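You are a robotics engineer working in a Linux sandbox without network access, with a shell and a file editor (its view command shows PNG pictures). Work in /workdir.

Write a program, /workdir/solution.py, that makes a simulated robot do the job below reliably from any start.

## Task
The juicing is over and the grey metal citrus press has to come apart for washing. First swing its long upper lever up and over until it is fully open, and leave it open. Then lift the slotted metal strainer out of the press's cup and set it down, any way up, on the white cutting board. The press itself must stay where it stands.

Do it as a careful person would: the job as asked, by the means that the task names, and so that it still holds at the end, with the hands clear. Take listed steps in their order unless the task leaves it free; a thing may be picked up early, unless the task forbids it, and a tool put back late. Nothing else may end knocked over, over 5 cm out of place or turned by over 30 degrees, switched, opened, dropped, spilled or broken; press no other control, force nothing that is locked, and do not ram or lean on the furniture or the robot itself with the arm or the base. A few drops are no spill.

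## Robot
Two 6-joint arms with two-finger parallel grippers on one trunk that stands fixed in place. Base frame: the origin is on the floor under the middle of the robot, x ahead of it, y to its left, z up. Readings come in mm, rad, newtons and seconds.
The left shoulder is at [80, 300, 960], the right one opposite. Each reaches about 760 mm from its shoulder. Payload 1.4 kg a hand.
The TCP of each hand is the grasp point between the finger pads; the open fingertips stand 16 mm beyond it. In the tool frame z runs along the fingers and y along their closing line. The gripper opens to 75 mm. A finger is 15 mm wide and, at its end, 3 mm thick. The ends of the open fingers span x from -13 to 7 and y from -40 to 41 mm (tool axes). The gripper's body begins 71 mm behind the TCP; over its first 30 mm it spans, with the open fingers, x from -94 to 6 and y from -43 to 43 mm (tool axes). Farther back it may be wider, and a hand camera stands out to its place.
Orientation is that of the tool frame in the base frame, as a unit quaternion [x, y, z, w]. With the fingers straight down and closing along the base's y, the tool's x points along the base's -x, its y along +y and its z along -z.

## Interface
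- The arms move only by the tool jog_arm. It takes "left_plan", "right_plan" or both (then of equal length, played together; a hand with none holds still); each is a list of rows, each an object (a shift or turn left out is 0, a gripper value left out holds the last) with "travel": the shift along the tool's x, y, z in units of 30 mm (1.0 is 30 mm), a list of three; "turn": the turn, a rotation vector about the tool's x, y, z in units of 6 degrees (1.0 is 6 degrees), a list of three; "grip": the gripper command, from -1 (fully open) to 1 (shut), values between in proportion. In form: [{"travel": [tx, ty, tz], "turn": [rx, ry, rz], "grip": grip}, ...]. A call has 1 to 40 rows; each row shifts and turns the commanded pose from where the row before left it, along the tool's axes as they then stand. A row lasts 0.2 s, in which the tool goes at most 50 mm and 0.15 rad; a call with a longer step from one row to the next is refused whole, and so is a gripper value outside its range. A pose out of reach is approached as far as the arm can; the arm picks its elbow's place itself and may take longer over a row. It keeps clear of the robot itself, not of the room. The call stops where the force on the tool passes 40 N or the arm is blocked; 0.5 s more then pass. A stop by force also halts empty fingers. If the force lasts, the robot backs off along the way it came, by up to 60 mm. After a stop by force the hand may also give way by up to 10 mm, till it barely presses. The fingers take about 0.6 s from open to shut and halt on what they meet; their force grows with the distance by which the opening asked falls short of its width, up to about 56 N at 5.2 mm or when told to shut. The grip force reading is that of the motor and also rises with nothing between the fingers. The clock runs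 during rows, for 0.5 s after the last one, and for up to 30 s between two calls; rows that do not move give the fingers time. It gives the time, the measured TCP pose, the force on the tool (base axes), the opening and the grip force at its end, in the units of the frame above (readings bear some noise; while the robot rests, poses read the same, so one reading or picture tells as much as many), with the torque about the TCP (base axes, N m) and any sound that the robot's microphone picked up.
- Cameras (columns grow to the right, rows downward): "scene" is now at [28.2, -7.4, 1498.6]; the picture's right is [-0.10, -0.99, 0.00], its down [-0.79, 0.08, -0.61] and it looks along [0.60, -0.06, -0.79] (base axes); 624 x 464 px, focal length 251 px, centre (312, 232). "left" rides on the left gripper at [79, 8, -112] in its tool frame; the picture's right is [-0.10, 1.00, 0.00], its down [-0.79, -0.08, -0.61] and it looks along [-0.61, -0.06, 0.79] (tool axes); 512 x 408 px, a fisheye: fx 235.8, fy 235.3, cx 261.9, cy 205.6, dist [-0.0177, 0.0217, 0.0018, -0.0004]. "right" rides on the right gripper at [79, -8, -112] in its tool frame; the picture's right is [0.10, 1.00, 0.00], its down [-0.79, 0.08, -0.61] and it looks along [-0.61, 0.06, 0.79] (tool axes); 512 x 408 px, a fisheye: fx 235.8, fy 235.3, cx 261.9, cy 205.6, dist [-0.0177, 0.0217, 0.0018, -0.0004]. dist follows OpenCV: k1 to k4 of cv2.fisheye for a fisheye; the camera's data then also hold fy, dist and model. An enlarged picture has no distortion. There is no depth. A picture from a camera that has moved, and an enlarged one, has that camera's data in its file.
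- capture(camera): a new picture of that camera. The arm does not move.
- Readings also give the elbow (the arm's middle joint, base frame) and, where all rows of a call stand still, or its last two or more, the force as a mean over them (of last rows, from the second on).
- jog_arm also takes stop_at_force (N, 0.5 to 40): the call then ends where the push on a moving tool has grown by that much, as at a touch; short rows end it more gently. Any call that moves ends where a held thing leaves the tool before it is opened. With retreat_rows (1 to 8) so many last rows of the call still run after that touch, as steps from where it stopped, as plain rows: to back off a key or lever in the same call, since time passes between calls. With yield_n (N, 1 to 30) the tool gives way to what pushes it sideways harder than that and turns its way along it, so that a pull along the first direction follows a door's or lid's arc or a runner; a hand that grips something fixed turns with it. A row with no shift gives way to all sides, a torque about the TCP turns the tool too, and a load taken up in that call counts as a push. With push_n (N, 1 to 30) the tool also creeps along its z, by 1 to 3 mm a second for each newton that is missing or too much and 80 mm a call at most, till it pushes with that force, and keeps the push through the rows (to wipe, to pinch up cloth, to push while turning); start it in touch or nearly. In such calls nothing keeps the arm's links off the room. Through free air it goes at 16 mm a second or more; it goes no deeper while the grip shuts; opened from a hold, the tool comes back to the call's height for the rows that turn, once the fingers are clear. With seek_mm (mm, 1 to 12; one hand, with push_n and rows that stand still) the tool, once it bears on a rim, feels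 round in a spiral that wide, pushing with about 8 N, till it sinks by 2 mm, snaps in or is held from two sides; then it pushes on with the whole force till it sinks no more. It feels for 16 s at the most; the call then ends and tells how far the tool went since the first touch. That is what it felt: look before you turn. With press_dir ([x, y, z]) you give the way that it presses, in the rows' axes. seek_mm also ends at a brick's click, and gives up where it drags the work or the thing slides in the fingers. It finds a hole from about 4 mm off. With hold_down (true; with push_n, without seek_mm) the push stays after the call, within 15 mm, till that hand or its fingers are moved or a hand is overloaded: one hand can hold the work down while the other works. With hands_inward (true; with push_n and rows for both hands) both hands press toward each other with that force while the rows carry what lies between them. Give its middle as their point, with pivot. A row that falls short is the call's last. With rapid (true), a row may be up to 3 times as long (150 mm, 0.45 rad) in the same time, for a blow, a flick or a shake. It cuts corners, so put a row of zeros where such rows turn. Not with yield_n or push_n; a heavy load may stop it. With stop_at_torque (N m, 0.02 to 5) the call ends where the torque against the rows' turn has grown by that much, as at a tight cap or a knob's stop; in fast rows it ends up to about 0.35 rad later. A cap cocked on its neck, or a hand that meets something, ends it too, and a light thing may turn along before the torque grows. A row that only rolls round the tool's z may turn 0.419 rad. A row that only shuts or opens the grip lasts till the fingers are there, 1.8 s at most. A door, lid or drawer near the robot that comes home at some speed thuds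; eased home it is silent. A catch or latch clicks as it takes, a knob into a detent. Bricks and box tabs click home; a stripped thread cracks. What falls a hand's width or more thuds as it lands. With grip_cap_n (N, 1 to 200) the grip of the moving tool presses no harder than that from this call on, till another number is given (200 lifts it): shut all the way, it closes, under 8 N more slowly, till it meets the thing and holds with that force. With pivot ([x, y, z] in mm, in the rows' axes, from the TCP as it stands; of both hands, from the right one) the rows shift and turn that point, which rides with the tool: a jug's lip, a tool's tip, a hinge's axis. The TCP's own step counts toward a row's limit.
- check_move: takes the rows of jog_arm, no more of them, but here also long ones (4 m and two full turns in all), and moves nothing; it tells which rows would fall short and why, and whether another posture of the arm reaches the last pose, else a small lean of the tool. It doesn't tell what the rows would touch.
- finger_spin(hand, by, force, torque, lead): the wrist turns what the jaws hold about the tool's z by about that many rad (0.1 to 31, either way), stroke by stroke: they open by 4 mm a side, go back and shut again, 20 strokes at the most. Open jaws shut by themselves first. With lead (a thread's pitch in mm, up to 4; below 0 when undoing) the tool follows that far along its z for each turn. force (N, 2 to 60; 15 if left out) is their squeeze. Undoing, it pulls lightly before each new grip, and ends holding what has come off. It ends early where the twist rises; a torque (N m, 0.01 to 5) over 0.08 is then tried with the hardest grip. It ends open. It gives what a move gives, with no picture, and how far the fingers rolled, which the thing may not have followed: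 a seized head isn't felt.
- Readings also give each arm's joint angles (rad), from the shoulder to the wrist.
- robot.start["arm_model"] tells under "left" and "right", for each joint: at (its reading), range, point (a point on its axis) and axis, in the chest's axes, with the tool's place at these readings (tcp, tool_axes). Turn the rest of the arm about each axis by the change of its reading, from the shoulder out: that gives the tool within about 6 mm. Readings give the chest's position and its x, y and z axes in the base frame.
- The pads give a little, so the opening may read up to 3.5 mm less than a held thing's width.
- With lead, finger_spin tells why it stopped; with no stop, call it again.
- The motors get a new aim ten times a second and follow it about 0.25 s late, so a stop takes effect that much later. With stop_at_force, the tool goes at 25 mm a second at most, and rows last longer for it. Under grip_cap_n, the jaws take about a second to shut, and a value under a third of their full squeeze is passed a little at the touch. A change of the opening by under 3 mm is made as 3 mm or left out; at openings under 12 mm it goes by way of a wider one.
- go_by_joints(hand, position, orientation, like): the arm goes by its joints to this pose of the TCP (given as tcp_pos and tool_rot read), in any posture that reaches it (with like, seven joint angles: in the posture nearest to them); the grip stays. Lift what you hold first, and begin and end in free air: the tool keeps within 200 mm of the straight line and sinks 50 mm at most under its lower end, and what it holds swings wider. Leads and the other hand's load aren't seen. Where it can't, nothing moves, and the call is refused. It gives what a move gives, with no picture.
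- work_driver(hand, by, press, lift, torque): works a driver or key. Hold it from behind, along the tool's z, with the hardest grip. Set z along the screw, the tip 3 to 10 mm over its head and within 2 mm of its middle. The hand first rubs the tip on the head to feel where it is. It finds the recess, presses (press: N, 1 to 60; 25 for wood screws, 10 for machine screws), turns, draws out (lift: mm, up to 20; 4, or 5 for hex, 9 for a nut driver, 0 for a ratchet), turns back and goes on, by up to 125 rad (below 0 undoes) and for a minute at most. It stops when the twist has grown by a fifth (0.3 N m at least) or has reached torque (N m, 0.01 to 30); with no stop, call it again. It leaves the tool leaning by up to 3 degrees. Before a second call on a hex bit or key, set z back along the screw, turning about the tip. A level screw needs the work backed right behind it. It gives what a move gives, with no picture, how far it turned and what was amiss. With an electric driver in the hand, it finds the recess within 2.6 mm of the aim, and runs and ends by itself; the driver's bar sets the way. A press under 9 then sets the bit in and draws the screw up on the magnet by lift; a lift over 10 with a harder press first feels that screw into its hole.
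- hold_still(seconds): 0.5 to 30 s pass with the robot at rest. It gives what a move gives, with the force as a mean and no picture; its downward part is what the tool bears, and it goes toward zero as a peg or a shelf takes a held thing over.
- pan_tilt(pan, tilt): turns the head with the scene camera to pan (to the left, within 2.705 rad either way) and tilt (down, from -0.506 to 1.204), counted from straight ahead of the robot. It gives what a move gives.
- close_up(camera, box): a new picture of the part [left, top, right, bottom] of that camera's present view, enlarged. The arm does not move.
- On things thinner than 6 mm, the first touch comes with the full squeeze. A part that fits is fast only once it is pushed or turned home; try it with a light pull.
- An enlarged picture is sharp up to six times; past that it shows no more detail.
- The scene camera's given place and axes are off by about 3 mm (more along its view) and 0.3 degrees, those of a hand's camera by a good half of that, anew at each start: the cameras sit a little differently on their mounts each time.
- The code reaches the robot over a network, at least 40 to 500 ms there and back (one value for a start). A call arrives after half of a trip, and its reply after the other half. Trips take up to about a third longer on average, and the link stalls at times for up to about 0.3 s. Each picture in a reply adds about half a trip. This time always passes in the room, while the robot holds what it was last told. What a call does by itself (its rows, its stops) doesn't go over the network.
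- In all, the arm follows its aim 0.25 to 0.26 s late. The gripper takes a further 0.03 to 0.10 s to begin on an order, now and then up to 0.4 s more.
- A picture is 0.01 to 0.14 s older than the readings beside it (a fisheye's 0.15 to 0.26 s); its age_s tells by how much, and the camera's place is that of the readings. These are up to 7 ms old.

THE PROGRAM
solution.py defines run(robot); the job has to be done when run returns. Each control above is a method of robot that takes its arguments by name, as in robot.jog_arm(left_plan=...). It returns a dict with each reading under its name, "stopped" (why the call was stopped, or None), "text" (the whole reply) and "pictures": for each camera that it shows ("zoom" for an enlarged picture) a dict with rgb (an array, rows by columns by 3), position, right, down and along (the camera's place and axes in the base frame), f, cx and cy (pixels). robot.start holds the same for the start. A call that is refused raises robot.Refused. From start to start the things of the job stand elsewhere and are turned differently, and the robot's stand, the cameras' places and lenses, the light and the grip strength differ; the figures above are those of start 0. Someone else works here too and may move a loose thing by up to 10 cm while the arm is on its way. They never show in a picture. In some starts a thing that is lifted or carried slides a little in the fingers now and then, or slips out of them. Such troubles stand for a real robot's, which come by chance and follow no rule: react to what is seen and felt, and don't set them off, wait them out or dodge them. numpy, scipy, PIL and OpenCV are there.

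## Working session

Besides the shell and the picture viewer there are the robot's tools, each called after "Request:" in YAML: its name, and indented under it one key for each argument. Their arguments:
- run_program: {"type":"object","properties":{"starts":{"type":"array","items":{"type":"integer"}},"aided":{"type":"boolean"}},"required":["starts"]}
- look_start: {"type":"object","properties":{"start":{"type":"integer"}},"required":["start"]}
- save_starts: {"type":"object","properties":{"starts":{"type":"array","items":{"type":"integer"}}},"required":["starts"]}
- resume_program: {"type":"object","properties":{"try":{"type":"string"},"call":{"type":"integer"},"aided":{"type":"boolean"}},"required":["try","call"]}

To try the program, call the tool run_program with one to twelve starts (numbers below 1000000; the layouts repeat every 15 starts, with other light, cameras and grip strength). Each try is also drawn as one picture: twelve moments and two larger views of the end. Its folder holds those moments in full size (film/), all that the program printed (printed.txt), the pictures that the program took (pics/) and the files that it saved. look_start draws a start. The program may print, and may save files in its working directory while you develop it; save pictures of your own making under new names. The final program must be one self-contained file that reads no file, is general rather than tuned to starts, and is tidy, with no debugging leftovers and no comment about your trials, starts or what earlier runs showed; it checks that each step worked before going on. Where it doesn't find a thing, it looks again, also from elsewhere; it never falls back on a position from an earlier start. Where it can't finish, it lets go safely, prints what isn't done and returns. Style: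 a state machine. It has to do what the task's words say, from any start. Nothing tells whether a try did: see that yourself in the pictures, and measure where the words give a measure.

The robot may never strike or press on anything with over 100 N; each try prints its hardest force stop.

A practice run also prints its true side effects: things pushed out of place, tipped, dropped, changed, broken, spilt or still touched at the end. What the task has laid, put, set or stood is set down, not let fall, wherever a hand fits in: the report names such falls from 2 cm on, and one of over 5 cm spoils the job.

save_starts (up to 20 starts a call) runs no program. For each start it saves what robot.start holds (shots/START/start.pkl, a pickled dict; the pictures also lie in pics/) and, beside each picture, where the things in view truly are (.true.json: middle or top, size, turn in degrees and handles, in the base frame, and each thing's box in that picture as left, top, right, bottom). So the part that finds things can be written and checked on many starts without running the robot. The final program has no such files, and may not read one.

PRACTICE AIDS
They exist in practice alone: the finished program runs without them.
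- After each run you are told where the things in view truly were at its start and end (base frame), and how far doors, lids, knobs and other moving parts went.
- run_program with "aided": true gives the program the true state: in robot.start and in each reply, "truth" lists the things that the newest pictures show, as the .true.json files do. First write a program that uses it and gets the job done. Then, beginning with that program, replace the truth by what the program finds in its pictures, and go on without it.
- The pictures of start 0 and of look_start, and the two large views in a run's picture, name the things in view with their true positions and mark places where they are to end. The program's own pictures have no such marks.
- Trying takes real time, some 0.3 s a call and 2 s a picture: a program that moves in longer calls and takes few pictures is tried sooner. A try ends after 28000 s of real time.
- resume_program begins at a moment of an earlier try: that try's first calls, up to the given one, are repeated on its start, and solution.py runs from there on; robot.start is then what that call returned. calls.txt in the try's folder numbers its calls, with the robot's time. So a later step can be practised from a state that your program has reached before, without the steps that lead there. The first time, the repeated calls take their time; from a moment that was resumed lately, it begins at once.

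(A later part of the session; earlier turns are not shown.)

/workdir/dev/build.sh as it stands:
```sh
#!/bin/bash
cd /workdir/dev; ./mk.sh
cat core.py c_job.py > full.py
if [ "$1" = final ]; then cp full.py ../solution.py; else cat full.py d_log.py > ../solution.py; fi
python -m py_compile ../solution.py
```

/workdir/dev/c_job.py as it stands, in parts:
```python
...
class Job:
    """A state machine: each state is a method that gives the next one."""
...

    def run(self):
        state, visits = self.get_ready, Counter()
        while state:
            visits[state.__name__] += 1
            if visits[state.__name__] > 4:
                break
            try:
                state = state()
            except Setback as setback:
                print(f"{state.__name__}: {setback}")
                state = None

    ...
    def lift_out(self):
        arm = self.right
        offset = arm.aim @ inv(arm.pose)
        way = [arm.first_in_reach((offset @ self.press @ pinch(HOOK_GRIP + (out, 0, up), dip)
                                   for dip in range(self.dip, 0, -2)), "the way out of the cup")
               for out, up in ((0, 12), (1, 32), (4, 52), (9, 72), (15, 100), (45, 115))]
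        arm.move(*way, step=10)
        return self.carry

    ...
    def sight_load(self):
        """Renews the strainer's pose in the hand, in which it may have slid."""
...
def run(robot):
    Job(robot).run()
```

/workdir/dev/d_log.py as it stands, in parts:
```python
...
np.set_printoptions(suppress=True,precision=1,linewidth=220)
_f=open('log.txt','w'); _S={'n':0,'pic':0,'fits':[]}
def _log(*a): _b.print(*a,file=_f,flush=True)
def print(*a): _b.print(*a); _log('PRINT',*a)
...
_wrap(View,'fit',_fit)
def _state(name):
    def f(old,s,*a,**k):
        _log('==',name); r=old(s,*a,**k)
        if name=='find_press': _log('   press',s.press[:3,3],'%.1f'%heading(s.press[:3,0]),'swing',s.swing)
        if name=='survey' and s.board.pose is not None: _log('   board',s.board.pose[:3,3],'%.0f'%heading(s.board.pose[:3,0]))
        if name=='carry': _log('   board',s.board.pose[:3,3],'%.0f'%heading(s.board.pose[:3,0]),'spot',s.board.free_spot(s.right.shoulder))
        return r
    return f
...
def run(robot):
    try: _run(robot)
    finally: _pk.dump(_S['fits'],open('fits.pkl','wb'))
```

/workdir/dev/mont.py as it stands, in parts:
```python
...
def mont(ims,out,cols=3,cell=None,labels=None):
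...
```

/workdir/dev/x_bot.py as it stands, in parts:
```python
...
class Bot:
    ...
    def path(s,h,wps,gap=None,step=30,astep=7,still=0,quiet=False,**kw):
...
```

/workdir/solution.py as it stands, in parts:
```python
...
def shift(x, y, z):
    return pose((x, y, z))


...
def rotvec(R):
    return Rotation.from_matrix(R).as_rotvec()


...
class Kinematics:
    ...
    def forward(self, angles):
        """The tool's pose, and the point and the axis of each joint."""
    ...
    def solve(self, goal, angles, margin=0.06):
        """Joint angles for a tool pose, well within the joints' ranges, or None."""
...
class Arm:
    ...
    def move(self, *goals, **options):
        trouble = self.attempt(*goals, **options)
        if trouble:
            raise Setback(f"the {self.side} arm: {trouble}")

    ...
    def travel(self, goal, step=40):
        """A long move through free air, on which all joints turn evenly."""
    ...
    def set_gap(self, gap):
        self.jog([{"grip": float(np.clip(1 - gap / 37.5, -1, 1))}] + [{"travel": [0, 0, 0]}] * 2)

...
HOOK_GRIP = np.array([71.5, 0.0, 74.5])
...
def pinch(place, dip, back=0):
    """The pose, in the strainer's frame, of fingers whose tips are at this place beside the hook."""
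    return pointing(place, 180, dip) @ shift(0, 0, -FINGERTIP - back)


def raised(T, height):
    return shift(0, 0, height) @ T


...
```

View /workdir/runs/011_start3/film.png

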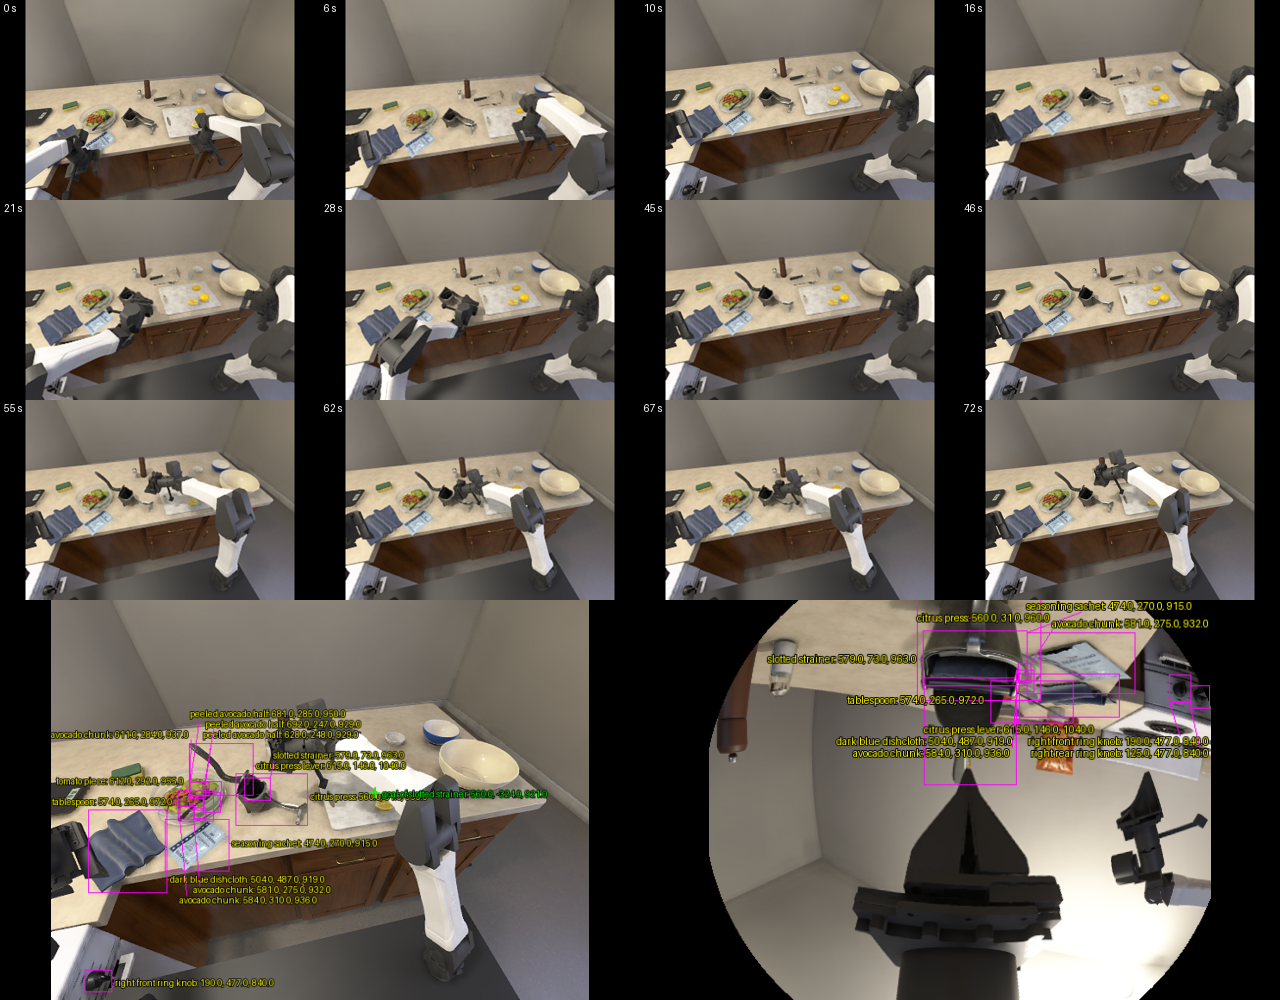

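```bash
cd /workdir; cat dev/mont.py; cat runs/011_start3/calls.txt | tail -8 | cut -c1-300; python -c "
import sys; sys.path.insert(0,'dev')
from mont import mont
mont(['runs/011_start3/pics/%03d_zoom.png'%i for i in (36,40,43,47)],'/tmp/m.png',2,(640,480))"; ls runs/011_start3 runs/011_start3/film
```

```text
import sys,pickle
from PIL import Image, ImageDraw
def mont(ims,out,cols=3,cell=None,labels=None):
    ims=[Image.fromarray(i) if not isinstance(i,Image.Image) else i for i in ims]
    w=cell[0] if cell else max(i.width for i in ims); h=cell[1] if cell else max(i.height for i in ims)
    W=Image.new('RGB',(w*cols,h*((len(ims)+cols-1)//cols)))
    for k,im in enumerate(ims):
        if cell:
            s=min(w/im.width,h/im.height); im=im.resize((int(im.width*s),int(im.height*s)),Image.LANCZOS)
        W.paste(im,((k%cols)*w,(k//cols)*h))
        ImageDraw.Draw(W).text(((k%cols)*w+3,(k//cols)*h+3),str(labels[k] if labels else k),fill=(255,0,0))
    W.save(out)
if __name__=='__main__':
    L=pickle.load(open(sys.argv[1]+'/log.pkl','rb'))
    idx=eval(sys.argv[2]) if len(sys.argv)>2 else range(len(L))
    cols=int(sys.argv[3]) if len(sys.argv)>3 else 4
    cw=int(sys.argv[4]) if len(sys.argv)>4 else 1600//cols
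    mont([L[i]['pic']['rgb'] for i in idx],'/workdir/pics/a.png',cols,(cw,int(cw*.78)),[f"{i} {L[i]['tag']}" for i in idx])
34 61.6 s jog_arm
35 61.8 s close_up
36 63.6 s jog_arm
37 63.8 s close_up
38 65.2 s jog_arm
39 65.4 s close_up
40 67.3 s jog_arm
41 71.7 s jog_arm
runs/011_start3:
calls.txt
film
film.png
fits.pkl
log.txt
pics
printed.txt
solution.py

runs/011_start3/film:
00_0s.png
01_6s.png
02_10s.png
03_16s.png
04_21s.png
05_28s.png
06_45s.png
07_46s.png
08_55s.png
09_62s.png
10_67s.png
11_72s.pngTraceback (most recent call last):
  File "<string>", line 4, in <module>
    mont(['runs/011_start3/pics/%03d_zoom.png'%i for i in (36,40,43,47)],'/tmp/m.png',2,(640,480))
    ~~~~^^^^^^^^^^^^^^^^^^^^^^^^^^^^^^^^^^^^^^^^^^^^^^^^^^^^^^^^^^^^^^^^^^^^^^^^^^^^^^^^^^^^^^^^^^
  File "/workdir/dev/mont.py", line 4, in mont
    ims=[Image.fromarray(i) if not isinstance(i,Image.Image) else i for i in ims]
         ~~~~~~~~~~~~~~~^^^
    arr = obj.__array_interface__
          ^^^^^^^^^^^^^^^^^^^^^^^
AttributeError: 'str' object has no attribute '__array_interface__'
```

```bash
cd /workdir; sed -i 's/ims=\[Image.fromarray(i) if not isinstance(i,Image.Image) else i for i in ims\]/ims=[Image.open(i).convert("RGB") if isinstance(i,str) else Image.fromarray(i) if not isinstance(i,Image.Image) else i for i in ims]/' dev/mont.py; python -c "
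import sys; sys.path.insert(0,'dev')
from mont import mont
mont(['runs/011_start3/pics/%03d_zoom.png'%i for i in (36,40,43,47)],'/tmp/m.png',2,(640,480))"
```

```text
(no output)
```

View /tmp/m.png

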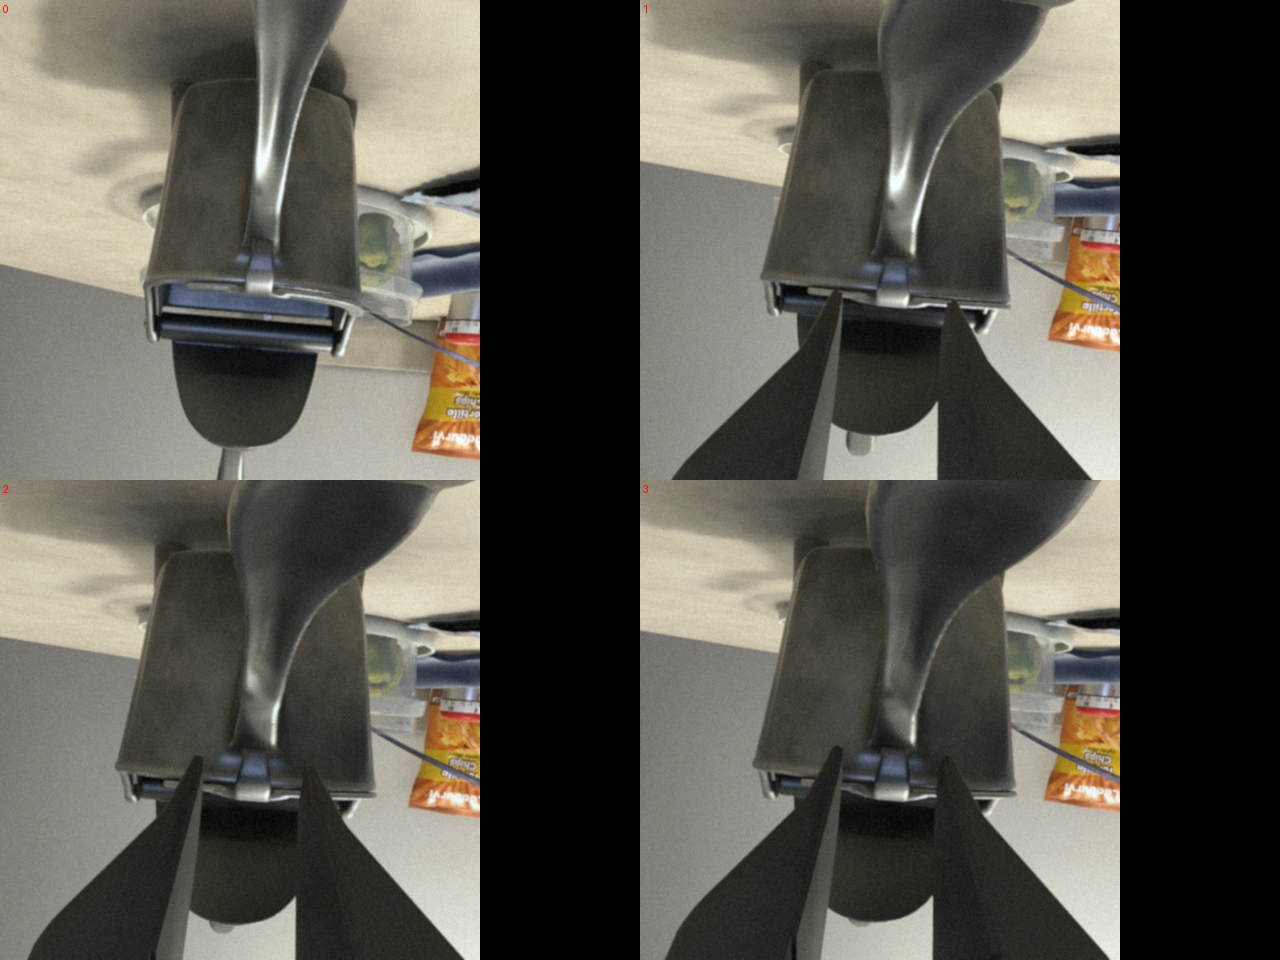

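```bash
cd /workdir/dev; python - <<'E'
s=open('d_log.py').read()
s=s.replace("""        _log('==',name); r=old(s,*a,**k)
""","""        _log('==',name,'(state %d, after call %d)'%(len(_S['states']),_S['n'])); _S['states'].append((name,_S['n'],_snap(s))); r=old(s,*a,**k)
""")
s=s.replace("'fits':[]}","'fits':[],'states':[]}")
s=s.replace("def _state(name):","""def _snap(j):
    import copy
    d={k:v for k,v in vars(j).items() if k not in('head','left','right','board','link','pending')}
    st=j.head.link.robot.start
    return copy.deepcopy(dict(job=d,board=vars(j.board),arms={a.side:dict(aim=a.aim,mount=a.mount,camera=a.camera) for a in(j.left,j.right)},
        start={'arm_model':st['arm_model'],'chest position':st['chest position'],'pictures':{s:{**st['pictures'][s],'rgb':np.zeros((2,2,3),np.uint8)} for s in('left','right')}},
        readings={k:v for k,v in j.head.link.readings.items() if k not in('pictures','truth','text','arm_model')}))
def _state(name):""")
s=s.replace("finally: _pk.dump(_S['fits'],open('fits.pkl','wb'))","finally: _pk.dump(_S['fits'],open('fits.pkl','wb')); _pk.dump(_S['states'],open('states.pkl','wb'))")
open('d_log.py','w').write(s)
E
cat > resume.py <<'E'
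"""resume.py RUN INDEX [extra.py]: builds a solution.py that goes on from a saved state"""
import sys,pickle,base64,zlib,subprocess
run,i=sys.argv[1],int(sys.argv[2])
name,call,snap=pickle.load(open(f'/workdir/runs/{run}/states.pkl','rb'))[i]
subprocess.run(['/workdir/dev/build.sh'])
extra=open(sys.argv[3]).read() if len(sys.argv)>3 else ''
code=f'''
import base64,zlib
_snapd=_pk.loads(zlib.decompress(base64.b64decode({base64.b64encode(zlib.compress(pickle.dumps(snap)))!r})))
class _R:
    def __init__(s,r): s.r=r; s.start={{**_snapd['readings'],**_snapd['start']}}
    def __getattr__(s,n): return getattr(s.r,n)
def experiment(j): j.run(j.{name})
{extra}
def _run(robot):
    j=Job(_R(robot)); vars(j).update(_snapd['job']); vars(j.board).update(_snapd['board']); _S['n']={call}
    for a in (j.left,j.right): vars(a).update(_snapd['arms'][a.side])
    experiment(j)
'''
open('/workdir/solution.py','a').write(code); print('resume',run,'call',call,name)
E
python - <<'E'
s=open('/workdir/dev/c_job.py').read()
s=s.replace("""    def run(self):
        state, visits = self.get_ready, Counter()
""","""    def run(self, state):
        visits = Counter()
""").replace("    Job(robot).run()","    job = Job(robot)\n    job.run(job.get_ready)")
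s=s.replace("""        arm.move(*way, step=10)
        return self.carry""","""        for w in way:
            arm.move(w, step=10)
            self.sight_load()
        return self.carry""")
open('/workdir/dev/c_job.py','w').write(s)
E
./build.sh
```

```text
(no output)
```

Request:
run_program:
  starts: [3,4]
  aided: true

```text
start 3: the program ran to its end; ended at 83 s after 53 calls; force stops 0; side effects: slotted strainer was let fall 3 cm into its place; picture: runs/012_start3/film.png
truly, at the start (base frame, mm): citrus press lever middle [576.0, 65.0, 994.0], turned to 143.0 degrees (shut 143.0, open 0.0); slotted strainer middle [578.0, 73.0, 962.0], turned 63.0 degrees; board top [560.0, -324.0, 921.0], turned 90.0 degrees; seasoning sachet middle [474.0, 270.0, 915.0], turned -140.0 degrees; lemon half middle [480.0, -324.0, 937.0]; right front ring knob middle [190.0, 477.0, 840.0], turned to 0.0 degrees (shut 0.0, open 180.0); lemon middle [500.0, -414.0, 949.0], turned 120.0 degrees; plastic board middle [560.0, -324.0, 915.0], turned 90.0 degrees; dark blue dishcloth middle [504.0, 487.0, 919.0], its own corners [[648.0, 481.0, 914.0], [532.0, 625.0, 916.0], [368.0, 490.0, 913.0], [474.0, 356.0, 918.0]], 82% lying open; avocado chunk middle [581.0, 275.0, 932.0]; avocado chunk middle [584.0, 310.0, 936.0]; tomato piece middle [591.0, 266.0, 944.0]; tablespoon middle [574.0, 265.0, 972.0], turned -11.0 degrees; avocado chunk middle [600.0, 348.0, 934.0]; avocado chunk middle [611.0, 284.0, 937.0]; tomato piece middle [609.0, 273.0, 953.0]
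truly, at the end (base frame, mm): citrus press lever middle [617.0, 151.0, 1040.0], turned to -0.0 degrees (shut 143.0, open 0.0); slotted strainer middle [580.0, 78.0, 963.0], turned 66.0 degrees; citrus press middle [561.0, 35.0, 960.0], turned 64.0 degrees; tablespoon middle [574.0, 265.0, 972.0], turned -11.0 degrees; peeled avocado half middle [628.0, 248.0, 929.0]; avocado chunk middle [581.0, 275.0, 932.0]; seasoning sachet middle [474.0, 270.0, 915.0], turned -140.0 degrees; avocado chunk middle [611.0, 284.0, 937.0]; peeled avocado half middle [692.0, 247.0, 929.0]; tomato piece middle [612.0, 292.0, 955.0]; dark blue dishcloth middle [504.0, 487.0, 919.0], its own corners [[648.0, 481.0, 914.0], [532.0, 625.0, 916.0], [368.0, 490.0, 913.0], [474.0, 356.0, 918.0]], 82% lying open; right front ring knob middle [190.0, 477.0, 840.0], turned to 0.0 degrees (shut 0.0, open 180.0); peeled avocado half middle [681.0, 285.0, 950.0]; avocado chunk middle [584.0, 310.0, 936.0]; tomato piece middle [655.0, 312.0, 955.0]; clear food tub middle [658.0, 309.0, 946.0], turned 90.0 degrees
truly, parts that move: citrus press lever turns from 143 (shut) to 0 (open) degrees: 143 at the start, -0 to 143 on the way, -0 at the end; right front ring knob turns from 0 (shut) to 180 (open) degrees: 0 at the start, 0 to 0 on the way, 0 at the end; bowl cupboard drawer slides from 0 (shut) to 380 (open) mm: 0 at the start, 0 to 0 on the way, 0 at the end
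lift_out: the right arm: stopped in row 4 (right hand): the held thing left the tool; the commanded pose is now the measured one

start 4: the program ran to its end; ended at 84 s after 47 calls; force stops 0; side effects: slotted strainer was let fall 2 cm into its place; picture: runs/012_start4/film.png
truly, at the start (base frame, mm): citrus press lever middle [526.0, 65.0, 994.0], turned to 143.0 degrees (shut 143.0, open 0.0); slotted strainer middle [528.0, 73.0, 962.0], turned 63.0 degrees; board top [510.0, -417.0, 921.0], turned 90.0 degrees; right front ring knob middle [140.0, 477.0, 840.0], turned to 0.0 degrees (shut 0.0, open 180.0); lemon half middle [430.0, -417.0, 937.0]; dark blue dishcloth middle [454.0, 487.0, 919.0], its own corners [[598.0, 481.0, 914.0], [482.0, 625.0, 916.0], [318.0, 490.0, 913.0], [424.0, 356.0, 918.0]], 82% lying open; right rear ring knob middle [75.0, 477.0, 840.0], turned to 0.0 degrees (shut 0.0, open 180.0); plastic board middle [510.0, -417.0, 915.0], turned 90.0 degrees; seasoning sachet middle [424.0, 270.0, 915.0], turned -140.0 degrees; lemon middle [450.0, -507.0, 949.0], turned 120.0 degrees; bowl cupboard drawer middle [575.0, -197.0, 747.0], slid to 0.0 (shut 0.0, open 380.0); avocado chunk middle [550.0, 348.0, 934.0]; avocado chunk middle [534.0, 310.0, 936.0]; tomato piece middle [558.0, 353.0, 959.0]; tomato piece middle [571.0, 366.0, 963.0]; tomato piece middle [564.0, 336.0, 961.0]
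truly, at the end (base frame, mm): citrus press lever middle [572.0, 153.0, 1040.0], turned to -0.0 degrees (shut 143.0, open 0.0); slotted strainer middle [534.0, 80.0, 963.0], turned 63.0 degrees; board top [510.0, -417.0, 921.0], turned 90.0 degrees; citrus press middle [516.0, 37.0, 960.0], turned 64.0 degrees; tablespoon middle [524.0, 265.0, 972.0], turned -11.0 degrees; seasoning sachet middle [424.0, 270.0, 915.0], turned -140.0 degrees; peeled avocado half middle [578.0, 248.0, 929.0]; dark blue dishcloth middle [454.0, 487.0, 919.0], its own corners [[598.0, 481.0, 914.0], [482.0, 625.0, 916.0], [318.0, 490.0, 913.0], [424.0, 356.0, 918.0]], 82% lying open; avocado chunk middle [531.0, 275.0, 932.0]; peeled avocado half middle [642.0, 247.0, 929.0]; avocado chunk middle [561.0, 284.0, 937.0]; avocado chunk middle [534.0, 310.0, 936.0]; peeled avocado half middle [631.0, 285.0, 950.0]; tomato piece middle [558.0, 353.0, 959.0]; avocado chunk middle [550.0, 348.0, 934.0]; tomato piece middle [564.0, 336.0, 961.0]
truly, parts that move: citrus press lever turns from 143 (shut) to 0 (open) degrees: 143 at the start, -0 to 143 on the way, -0 at the end; right front ring knob turns from 0 (shut) to 180 (open) degrees: 0 at the start, 0 to 0 on the way, 0 at the end; right rear ring knob turns from 0 (shut) to 180 (open) degrees: 0 at the start, 0 to 0 on the way, 0 at the end; bowl cupboard drawer slides from 0 (shut) to 380 (open) mm: 0 at the start, 0 to 0 on the way, 0 at the end
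grasp_hook: the fingers missed the hook
```

```bash
cd /workdir; for r in 3 4; do sed -n '/== grasp_hook/,$p' runs/012_start$r/log.txt | grep -v 'fit n=' | sed 's/ss lever.*now -\?0; //; s/; board.*tNone//' | cut -c1-200; done; ls runs/012_start3/pics/*zoom.png | tail -7;  ls runs/012_start4/pics/*zoom.png | tail -7
```

```text
== grasp_hook (state 6, after call 26)
#27 50.2s right 3r [ 249.3 -488.8 1056.1] az -45 dip 71 err [-0.7  1.2 -3.9] F [ 0.7 -0.4 -0.4] gap 28.3 0.0 
#28 55.1s right 21r [ 530.2  -40.5 1063.4] az 65 dip 15 err [-1.8 -1.6 -0.9] F [-3.8 -1.3 -0.4] gap 28.3 0.1 
#29 pic11 close_up right strainer [578, 73, 962] y65 t0; us press [560, 31, 960] y65 t0
   tip [152.2   4.3 146. ]
#30 57.6s right 6r [ 544.6   -1.6 1015.5] az 65 dip 20 err [-1.4 -1.4  3.3] F [-3.9 -1.1 -0.5] gap 28.3 0.0 
#31 pic12 close_up right strainer [578, 73, 962] y65 t0; us press [560, 31, 960] y65 t0
   tip [112.9   1.5  95.8]
#32 59.6s right 3r [ 553.7   19.6 1001.4] az 65 dip 21 err [-0.7 -1.8  2.5] F [-6.2 -3.4 -0.1] gap 28.3 0.1 
#33 pic13 close_up right strainer [578, 73, 962] y65 t0; us press [560, 31, 960] y65 t0
   tip [93.8  0.8 81.7]
#34 61.5s right 3r [559.9  34.  998.1] az 65 dip 21 err [-0.5 -2.1  3.5] F [-6.1 -3.1 -1.1] gap 28.3 0.1 
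#35 pic14 close_up right strainer [578, 73, 962] y65 t0; us press [560, 31, 960] y65 t0
   tip [77.9  0.5 78.5]
#36 63.5s right 3r [561.5  40.6 994. ] az 65 dip 21 err [-1.1 -1.6  3.4] F [-6.2 -3.4 -0.3] gap 28.3 0.1 
#37 pic15 close_up right strainer [578, 73, 962] y65 t0; us press [560, 31, 960] y65 t0
   tip [69.9  0.3 75.5]
#38 65.2s right 2r [562.5  41.1 993.3] az 64 dip 21 err [1.  0.2 4. ] F [2.  0.5 1.6] gap 28.3 0.2 
#39 pic16 close_up right strainer [578, 73, 962] y65 t0; us press [560, 31, 960] y65 t0
   tip [68.4  0.3 74.5]
#40 66.9s right 2r [560.5  38.6 985.5] az 65 dip 21 err [ 0.5  0.4 -3.9] F [3.7 1.2 0.7] gap 28.3 0.0 
#41 pic17 close_up right strainer [578, 73, 962] y65 t0; us press [560, 31, 960] y65 t0
   tip [70.8 -1.1 65.9]
#42 68.9s right 3r [560.5  37.9 986.6] az 64 dip 21 err [  0.1   0.9 -11.3] F [ 3.9  2.6 -0.9] gap 28.3 0.1 
#43 pic18 close_up right strainer [578, 73, 962] y65 t0; us press [560, 31, 960] y65 t0
   tip [71.4 -1.  66.4]
#44 70.8s right 3r [560.9  37.2 995.4] az 64 dip 21 err [ -0.1   0.8 -10.6] F [ 1.3 -0.8 -1.7] gap 28.3 0.1 
#45 pic19 close_up right strainer [578, 73, 962] y65 t0; us press [560, 31, 960] y65 t0
   tip [71.8 -1.1 74.9]
#46 72.6s right 2r [ 561.3   36.3 1000.5] az 64 dip 21 err [-1.   0.1 -5.1] F [-2.2 -0.9 -1.8] gap 28.3 0.0 
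#47 pic20 close_up right strainer [578, 73, 962] y65 t0; us press [560, 31, 960] y65 t0
   tip [69.9 -1.  79. ]
#48 74.7s right 3r [ 561.9   35.4 1000.7] az 64 dip 21 err [-0.4 -0.8 -4.9] F [-2.3 -1.5 -0.4] gap 7.9 50.0 
== lift_out (state 7, after call 48)
#49 76.0s right 2r [ 561.6   34.4 1002. ] az 64 dip 21 err [ -0.2  -0.5 -10.7] F [ 3.   1.9 -1.1] gap 7.9 50.3 
#50 pic21 close_up right strainer [579, 77, 973] y65 t4; us press [562, 36, 960] y64 t0
   in hand: tip [67.2 -0.4 85.4] flat dip 109.4 side 0.2
#51 79.4s right 4r [ 560.2   33.4 1014. ] az 65 dip 22 err [ -0.6  -0.1 -18.6] F [-0.6  0.  -2.3] gap 7.9 50.2 
#52 pic22 close_up right strainer [577, 76, 984] y65 t5; us press [562, 36, 960] y64 t0
   in hand: tip [65.3 -1.2 96.5] flat dip 111.4 side -0.3
#53 83.0s right 4r [ 559.8   33.1 1040.2] az 64 dip 21 err [  0.9   2.8 -12.3] F [ 0.6 -0.4 -0.3] gap 0.0 35.1 stopped in row 4 (right hand): the held thing left the tool; the commanded pose is now th
PRINT lift_out: the right arm: stopped in row 4 (right hand): the held thing left the tool; the commanded pose is now the measured one
== grasp_hook (state 6, after call 25)
#26 54.3s right 3r [ 249.  -489.6 1056.7] az -46 dip 71 err [-1.   0.4 -3.3] F [ 0.8 -0.3 -0.2] gap 28.6 0.1 
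#27 59.4s right 21r [ 478.4  -36.9 1070.4] az 62 dip 15 err [ 1.  -1.1  6.1] F [0.2 0.5 3.3] gap 28.6 0.0 
#28 pic11 close_up right strainer [528, 73, 962] y63 t0; us press [509, 31, 960] y63 t0
   tip [151.    2.4 159.5]
#29 62.6s right 7r [490.3  -3.5 998.9] az 63 dip 22 err [-2.3 -3.   0.9] F [-3.8 -2.3 -0.3] gap 28.6 0.0 
#30 pic12 close_up right strainer [528, 73, 962] y63 t0; us press [509, 31, 960] y63 t0
   tip [117.2  -1.6  86.3]
#31 65.0s right 3r [504.2  20.5 994.9] az 63 dip 22 err [-2.2 -2.4  1.1] F [-4.2 -2.7 -0.7] gap 28.6 0.1 
#32 pic13 close_up right strainer [528, 73, 962] y63 t0; us press [509, 31, 960] y63 t0
   tip [90.   0.6 81.7]
#33 67.2s right 2r [509.8  31.2 989.1] az 62 dip 22 err [-1.6 -2.7 -0.1] F [-7.8 -4.6 -0.8] gap 28.6 0.1 
#34 pic14 close_up right strainer [528, 73, 962] y63 t0; us press [509, 31, 960] y63 t0
   tip [81.5 -1.5 75. ]
#35 69.7s right 4r [518.   40.2 992. ] az 64 dip 22 err [ 0.4 -1.9  3. ] F [-4.9 -2.  -1.1] gap 28.6 0.1 
#36 pic15 close_up right strainer [528, 73, 962] y63 t0; us press [509, 31, 960] y63 t0
   tip [66.7  3.4 78.2]
#37 72.3s right 3r [513.8  38.6 979.3] az 63 dip 22 err [ 1.7 -0.9 -5.9] F [4.  1.8 0.2] gap 28.6 0.1 
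#38 pic16 close_up right strainer [528, 73, 962] y63 t0; us press [509, 31, 960] y63 t0
   tip [71.2  0.7 66.3]
#39 74.8s right 3r [513.2  38.9 986.3] az 63 dip 22 err [ 2.2 -0.6 -6.9] F [4.  1.2 0.3] gap 28.6 0.1 
#40 pic17 close_up right strainer [528, 73, 962] y63 t0; us press [509, 31, 960] y63 t0
   tip [72.7 -1.7 71.8]
#41 76.9s right 2r [513.2  39.1 992.3] az 64 dip 22 err [-0.3 -0.6 -3.8] F [-2.2 -0.1 -1.4] gap 28.6 0.0 
#42 pic18 close_up right strainer [528, 73, 962] y63 t0; us press [509, 31, 960] y63 t0
   tip [71.3 -3.4 78.3]
#43 79.1s right 2r [514.1  38.4 992.1] az 63 dip 22 err [-2.   0.3 -0.3] F [-5.  -2.5 -0.5] gap 28.6 0.0 
#44 pic19 close_up right strainer [528, 73, 962] y63 t0; us press [509, 31, 960] y63 t0
   tip [71.8 -1.5 77.9]
#45 81.2s right 2r [514.9  37.7 991.4] az 63 dip 22 err [-2.6 -0.1  2.3] F [-2.4 -0.8  0.5] gap 28.6 0.1 
#46 pic20 close_up right strainer [528, 73, 962] y63 t0; us press [509, 31, 960] y63 t0
   tip [68.6  0.5 77.9]
#47 84.0s right 3r [514.9  36.7 989.4] az 63 dip 22 err [-2.6 -1.1  0.3] F [-3.4 -2.9 -0.9] gap 0.0 43.5 
PRINT grasp_hook: the fingers missed the hook
runs/012_start3/pics/047_zoom.png
runs/012_start3/pics/050_zoom.png
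runs/012_start3/pics/052_zoom.png
runs/012_start3/pics/054_zoom.png
runs/012_start3/pics/057_zoom.png
runs/012_start3/pics/060_zoom.png
runs/012_start3/pics/063_zoom.png
runs/012_start4/pics/042_zoom.png
runs/012_start4/pics/044_zoom.png
runs/012_start4/pics/047_zoom.png
runs/012_start4/pics/049_zoom.png
runs/012_start4/pics/052_zoom.png
runs/012_start4/pics/054_zoom.png
runs/012_start4/pics/056_zoom.png
```

```bash
cd /workdir/dev; grep -h -A14 '"slotted strainer"' ../shots/1/pics/*scene*.true.json | tr -d ' \n' | cut -c1-600; echo; grep -n -i "tab\|dip" ../runs/008*/solution.py | tail -20 | cut -c1-200; cat > xa.py <<'E'
def experiment(j):
    arm=j.right; arm.set_gap(28); K=arm.kinematics; rec=[]
    def note(tag):
        q=arm.angles; qc=K.solve(arm.aim,q,0)
        for _ in range(5):
            T,p,a=K.forward(qc); J=np.r_[np.cross(a,T[:3,3]-p).T,a.T]
            qc=qc+np.linalg.solve(J,np.r_[arm.aim[:3,3]-T[:3,3],rotvec(arm.aim[:3,:3]@T[:3,:3].T)])
        rec.append((tag,arm.aim,arm.pose,qc,q))
    arm.travel(raised(j.press @ pinch(HOOK_GRIP, 15, 80), 55)); note('go')
    arm.move(raised(j.press@pinch(HOOK_GRIP,22,50),10)); note('near')
    for d in (10,-.5,-.5,-1,-1,-2,-4,-8,.5,.5,1,1,2,4,8):
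        arm.move(arm.aim@shift(0,0,d)); note('z%g'%d)
    arm.link.call('hold_still',seconds=4); note('hold')
    for d in (.5,.5,1,1,2,4,8,8,-.5,-.5,-1,-1,-2,-4,-8,-8):
        arm.move(raised(arm.aim,d)); note('up%g'%d)
    for d in (.5,1,2,4,8,-.5,-1,-2,-4,-8):
        arm.move(arm.aim@shift(0,d,0)); note('y%g'%d)
    for k in range(3):
        A=arm.aim; arm.move(A@shift(0,0,-12),A,step=6); note('again')
    for k in range(2):
        A=arm.aim; arm.move(A@shift(0,0,-12),A,step=1.5); note('slow')
    _pk.dump(rec,open('rec.pkl','wb'))
E
python resume.py 012_start3 6 xa.py
```

```text
{"time_s":0.0,"things":[{"name":"citruspresslever","centre":[526.0,65.0,994.0],"handles":[[482.0,-22.0,984.0]],"moves":"turns","axis":[0.89,-0.45,0.0],"pivot":[550.0,112.0,1002.0],"now":143.0,"shut_open":[143.0,0.0],"box":[197,205,274,233]},{"name":"slottedstrainer","centre":[528.0,73.0,962.0],"size":[69.0,89.0,85.0],"yaw":63.0,"tilt":0,"foot_top_z":[919.0,1005.0],"handles":[[517.0,46.0,988.0]],"box":[203,208,236,235]},{"name":"board","top":[474.0,-292.0,921.0],"size":[350.0,234.0],"yaw":-95.0},{"name":"seasoningsachet","centre":[424.0,270.0,915.0],"size":[109.0,147.0,11.0],"yaw":-140.0,"tilt"

52:def pointing(place, azimuth, dip):
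53:    """A tool pose with level jaws, the camera beneath, that points along azimuth and dips."""
54:    return pose(place) @ spin("z", azimuth) @ spin("y", 90 + dip)
118:TAB = [
136:HOOK = chain(TAB)
417:    for az,dip in ((-45,30),(-45,55),(-80,35),(-105,45)):
418:        b.go('left',pointing(C+[0,0,45],az,dip)@shift(0,0,-120),still=1); views('L%d_%d'%(az,dip))
420:    for az,dip,roll in ((45,5,0),(45,5,45),(45,5,90),(45,5,-45),(45,5,-90),(75,0,-90),(75,0,90),(75,-15,0),(45,45,0)):
421:        T=pointing(C,az,dip)@spin('z',roll)@shift(-25,0,-35)
422:        b.go(h,T,still=1); views('R%d_%d_%d'%(az,dip,roll))
resume 012_start3 call 26 grasp_hook
```

Request:
resume_program:
  try: "012_start3"
  call: 26

```text
start 3: the program ran to its end; ended at 120 s after 50 calls; force stops 0; side effects: none; picture: runs/013_start3/film.png
truly, at the start (base frame, mm): citrus press lever middle [576.0, 65.0, 994.0], turned to 143.0 degrees (shut 143.0, open 0.0); slotted strainer middle [578.0, 73.0, 962.0], turned 63.0 degrees; board top [560.0, -324.0, 921.0], turned 90.0 degrees; seasoning sachet middle [474.0, 270.0, 915.0], turned -140.0 degrees; lemon half middle [480.0, -324.0, 937.0]; right front ring knob middle [190.0, 477.0, 840.0], turned to 0.0 degrees (shut 0.0, open 180.0); lemon middle [500.0, -414.0, 949.0], turned 120.0 degrees; plastic board middle [560.0, -324.0, 915.0], turned 90.0 degrees; dark blue dishcloth middle [504.0, 487.0, 919.0], its own corners [[648.0, 481.0, 914.0], [532.0, 625.0, 916.0], [368.0, 490.0, 913.0], [474.0, 356.0, 918.0]], 82% lying open; avocado chunk middle [581.0, 275.0, 932.0]; avocado chunk middle [584.0, 310.0, 936.0]; tomato piece middle [591.0, 266.0, 944.0]; tablespoon middle [574.0, 265.0, 972.0],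 turned -11.0 degrees; avocado chunk middle [600.0, 348.0, 934.0]; avocado chunk middle [611.0, 284.0, 937.0]; tomato piece middle [609.0, 273.0, 953.0]
truly, at the end (base frame, mm): citrus press lever middle [615.0, 146.0, 1040.0], turned to -0.0 degrees (shut 143.0, open 0.0); slotted strainer middle [578.0, 73.0, 962.0], turned 65.0 degrees; citrus press middle [560.0, 31.0, 960.0], turned 65.0 degrees; tablespoon middle [574.0, 265.0, 972.0], turned -11.0 degrees; seasoning sachet middle [474.0, 270.0, 915.0], turned -140.0 degrees; peeled avocado half middle [628.0, 248.0, 929.0]; dark blue dishcloth middle [504.0, 487.0, 919.0], its own corners [[648.0, 481.0, 914.0], [532.0, 625.0, 916.0], [368.0, 490.0, 913.0], [474.0, 356.0, 918.0]], 82% lying open; right front ring knob middle [190.0, 477.0, 840.0], turned to 0.0 degrees (shut 0.0, open 180.0); tomato piece middle [591.0, 266.0, 944.0]; tomato piece middle [609.0, 273.0, 953.0]; avocado chunk middle [581.0, 275.0, 932.0]; fork middle [735.0, -204.0, 921.0], turned -92.0 degrees; tomato piece middle [631.0, 277.0, 953.0]; peeled avocado half middle [692.0, 247.0, 929.0]; avocado chunk middle [611.0, 284.0, 937.0]; tomato piece middle [612.0, 292.0, 955.0]
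truly, parts that move: citrus press lever turns from 143 (shut) to 0 (open) degrees: 143 at the start, -0 to 143 on the way, -0 at the end; right front ring knob turns from 0 (shut) to 180 (open) degrees: 0 at the start, 0 to 0 on the way, 0 at the end; bowl cupboard drawer slides from 0 (shut) to 380 (open) mm: 0 at the start, 0 to 0 on the way, 0 at the end
```

```bash
cd /workdir/dev; python - <<'E'
import pickle,numpy as np
np.set_printoptions(suppress=True,precision=1,linewidth=200,floatmode='fixed',sign=' ')
R=pickle.load(open('../runs/013_start3/rec.pkl','rb')); p=None
for tag,A,M,qc,q in R:
    print('%-6s'%tag,'dcmd',(qc-p)*1000 if p is not None else '','e',(q-qc)*1000,'xyz',M[:3,3]-A[:3,3]); p=qc
print(q)
E
```

```text
go     dcmd  e [-1.2 -7.0  1.9 13.3  7.4  1.1] xyz [-1.2 -1.8  0.4]
near   dcmd [  70.0  143.2 -128.9  116.4  101.0  -67.2] e [ -1.1  -9.2  14.7 -13.1  -4.7   5.2] xyz [-1.5 -1.0  1.6]
z10    dcmd [ 13.9  28.4 -26.4  -7.6  12.1   8.8] e [-5.0 -9.6 16.1 -6.5 -6.8 -1.6] xyz [-1.8 -2.4 -0.1]
z-0.5  dcmd [-0.7 -1.4  1.4  0.3 -0.6 -0.4] e [-4.3 -8.2 14.8 -6.9 -6.2 -1.1] xyz [-1.7 -2.0 -0.3]
z-0.5  dcmd [-0.7 -1.4  1.4  0.3 -0.6 -0.4] e [-3.6 -6.8 11.4 -7.2 -5.6 -0.7] xyz [-1.2 -1.6  0.6]
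z-1    dcmd [-1.4 -2.9  2.7  0.7 -1.2 -0.9] e [-2.3 -5.9  8.7 -7.9 -4.4  0.2] xyz [-0.7 -0.9  0.3]
z-1    dcmd [-1.4 -2.9  2.7  0.7 -1.2 -0.9] e [-0.9 -3.0  6.0 -8.6 -3.2  1.0] xyz [ 0.0 -0.7 -0.2]
z-2    dcmd [-2.8 -5.7  5.3  1.5 -2.4 -1.7] e [-0.1  2.7  0.7 -9.1 -0.8  2.8] xyz [ 1.1  0.5 -0.8]
z-4    dcmd [ -5.6 -11.3  10.4   3.2  -4.9  -3.6] e [  2.5  14.0  -9.7 -10.3   4.1   4.3] xyz [ 3.2  2.6 -2.6]
z-8    dcmd [-11.4 -22.3  19.9   7.1  -9.9  -7.3] e [ 1.8 17.2 -9.6 -8.4  7.0  4.7] xyz [ 4.2  1.6 -4.8]
z0.5   dcmd [ 0.7  1.4 -1.2 -0.5  0.6  0.5] e [ 2.1 17.9 -8.4 -7.9  8.4  6.2] xyz [ 3.9  1.5 -4.9]
z0.5   dcmd [ 0.7  1.4 -1.2 -0.5  0.6  0.5] e [ 1.4 16.5 -7.2 -7.5  7.8  5.7] xyz [ 3.7  1.1 -4.7]
z1     dcmd [ 1.4  2.8 -2.4 -0.9  1.2  0.9] e [-0.1 13.7 -4.8 -6.5  6.5  4.8] xyz [ 3.0  0.7 -4.3]
z1     dcmd [ 1.4  2.8 -2.5 -0.9  1.2  0.9] e [ 0.5 10.9 -2.3 -5.6  5.3  3.9] xyz [ 2.0  0.5 -4.1]
z2     dcmd [ 2.8  5.6 -5.0 -1.8  2.5  1.8] e [-0.3  5.4  2.7 -3.9  2.8  2.0] xyz [ 1.1 -0.4 -3.3]
z4     dcmd [  5.6  11.2 -10.2  -3.4   4.9   3.6] e [-3.9 -5.9 12.9 -2.5 -2.1 -1.6] xyz [-1.3 -2.5 -2.0]
z8     dcmd [ 11.1  22.8 -21.3  -6.0   9.7   7.0] e [ -3.0 -11.6   9.1   3.5  -4.8  -5.6] xyz [-2.0 -1.7  1.7]
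hold   dcmd [ 0.0  0.0  0.0  0.0  0.0  0.0] e [ -3.0 -11.6   9.1   3.5  -4.8  -5.6] xyz [-2.0 -1.7  1.7]
up0.5  dcmd [-0.0 -0.3 -1.6  1.9 -0.0 -0.0] e [-2.0 -9.4  8.7  1.6 -4.8 -3.6] xyz [-1.9 -1.4  1.1]
up0.5  dcmd [ 0.0 -0.3 -1.6  1.9  0.0  0.0] e [-2.0 -9.1 10.3 -0.2 -4.8 -3.6] xyz [-1.9 -1.5  0.6]
up1    dcmd [-0.0 -0.6 -3.2  3.7 -0.0 -0.0] e [-3.0 -8.5 10.5 -3.9 -4.8 -5.6] xyz [-1.5 -1.5  1.0]
up1    dcmd [-0.0 -0.5 -3.2  3.7  0.0 -0.0] e [-3.0 -8.0 13.6 -7.6 -4.8 -5.6] xyz [-1.5 -1.5 -0.1]
up2    dcmd [ 0.0 -1.0 -6.4  7.5  0.0  0.0] e [ -3.0  -7.0   9.1 -10.1  -4.8  -5.6] xyz [-0.2 -0.9  2.0]
up4    dcmd [ -0.0  -1.9 -13.1  15.0  -0.0  -0.0] e [-3.0 -5.1 10.2 -9.1 -4.8 -5.6] xyz [-0.5 -1.2  0.3]
up8    dcmd [ -0.0  -3.1 -27.2  30.3  -0.0  -0.0] e [ -3.0  -2.0  11.4 -11.4  -4.8  -5.6] xyz [-0.2 -1.3 -1.5]
up8    dcmd [  0.0  -2.1 -28.7  30.7   0.0   0.0] e [ -3.0   0.0   9.1 -11.1  -4.8  -3.6] xyz [ 0.1 -0.7 -2.0]
up-0.5 dcmd [-0.0  0.1  1.8 -1.9 -0.0 -0.0] e [-2.0 -2.1  7.2 -9.2 -4.8 -3.6] xyz [ 0.1 -0.7 -1.4]
up-0.5 dcmd [ 0.0  0.1  1.8 -1.9  0.0  0.0] e [-2.0 -2.2  5.4 -7.2 -4.8 -3.6] xyz [ 0.1 -0.6 -0.9]
up-1   dcmd [-0.0  0.2  3.6 -3.9 -0.0 -0.0] e [-2.0 -0.4  2.8 -3.4 -4.8 -3.6] xyz [ 0.1 -0.6  0.0]
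up-1   dcmd [ 0.0  0.2  3.6 -3.9  0.0  0.0] e [-2.0 -0.6 -0.8  0.5 -4.8 -3.6] xyz [ 0.1 -0.6  1.0]
up-2   dcmd [-0.0  0.5  7.2 -7.7 -0.0 -0.0] e [-2.0 -1.1 -6.0  5.1 -4.8 -3.6] xyz [ 0.3 -0.5  2.8]
up-4   dcmd [ -0.0   1.2  14.1 -15.3  -0.0  -0.0] e [-2.0 -2.4 -6.1  6.4 -4.8 -3.6] xyz [ 0.0 -0.8  2.9]
up-8   dcmd [  0.0   3.2  27.1 -30.2   0.0   0.0] e [-2.0 -5.5 -7.1  8.7 -4.8 -3.6] xyz [-0.2 -0.9  4.8]
up-8   dcmd [ -0.0   4.1  25.7 -29.8  -0.0  -0.0] e [-2.0 -9.6 -6.9  5.5 -4.8 -3.6] xyz [-0.2 -0.7  7.3]
y0.5   dcmd [ 0.8 -1.4  2.2 -1.1  0.7  0.5] e [-2.8 -8.2 -9.1  6.6 -5.5 -4.1] xyz [ 0.3 -0.9  7.3]
y1     dcmd [ 1.6 -2.8  4.4 -2.2  1.4  1.0] e [-4.4 -5.4 -9.5  6.9 -4.8 -5.0] xyz [ 0.8 -1.1  5.9]
y2     dcmd [ 3.2 -5.6  8.8 -4.5  2.8  2.0] e [-3.5  0.2 -8.3  4.3 -6.6 -7.0] xyz [ 1.0 -1.2  2.4]
y4     dcmd [  6.4 -11.1  17.3  -8.8   5.6   4.0] e [-2.9  9.3 -7.7  6.1 -5.2 -6.0] xyz [ 1.2 -0.4 -3.2]
y8     dcmd [ 13.0 -21.7  33.7 -16.9  11.4   7.9] e [-3.9 16.9 -8.3  9.0 -5.6 -4.9] xyz [ 1.6 -0.9 -7.5]
y-0.5  dcmd [-0.8  1.3 -2.1  1.0 -0.7 -0.5] e [-3.1 15.6 -6.3  8.0 -4.9 -4.4] xyz [ 1.1 -0.7 -7.5]
y-1    dcmd [-1.6  2.7 -4.1  2.1 -1.4 -1.0] e [-3.4 12.9 -2.1  5.9 -3.4 -3.4] xyz [ 0.5 -0.7 -7.7]
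y-2    dcmd [-3.3  5.4 -8.4  4.2 -2.9 -2.0] e [-1.2  7.5  6.2  1.7 -0.6 -1.4] xyz [-0.8 -0.8 -7.7]
y-4    dcmd [ -6.5  10.9 -17.0   8.5  -5.7  -4.0] e [ 3.3 -3.4 13.2 -6.8  5.1  0.5] xyz [-1.7  0.3 -3.1]
y-8    dcmd [-12.7  22.3 -35.0  17.7 -11.1  -7.9] e [  4.0 -14.6  14.1 -12.5   9.2   5.4] xyz [-1.4  0.6  3.4]
again  dcmd [-0.0 -0.0 -0.0  0.0 -0.0 -0.0] e [ -5.0 -12.6  13.1  -1.5  -4.8  -3.6] xyz [-1.8 -3.0  2.1]
again  dcmd [-0.0 -0.0  0.0 -0.0 -0.0 -0.0] e [ -3.0 -12.6  11.1   0.5  -2.8  -3.6] xyz [-2.0 -2.1  2.4]
again  dcmd [-0.0  0.0 -0.0  0.0 -0.0 -0.0] e [ -5.0 -11.6  16.1  -1.5  -4.8  -3.6] xyz [-2.1 -3.2 -0.1]
slow   dcmd [ 0.0  0.0 -0.0 -0.0  0.0  0.0] e [ -5.0 -11.6  14.1  -1.5  -4.8  -3.6] xyz [-1.8 -3.0  0.0]
slow   dcmd [-0.0  0.0  0.0 -0.0  0.0 -0.0] e [ -3.0 -11.6  14.1   0.5  -4.8  -3.6] xyz [-2.4 -2.5  0.3]
[ 0.4  0.5  1.4  0.1  0.9 -0.3]
```

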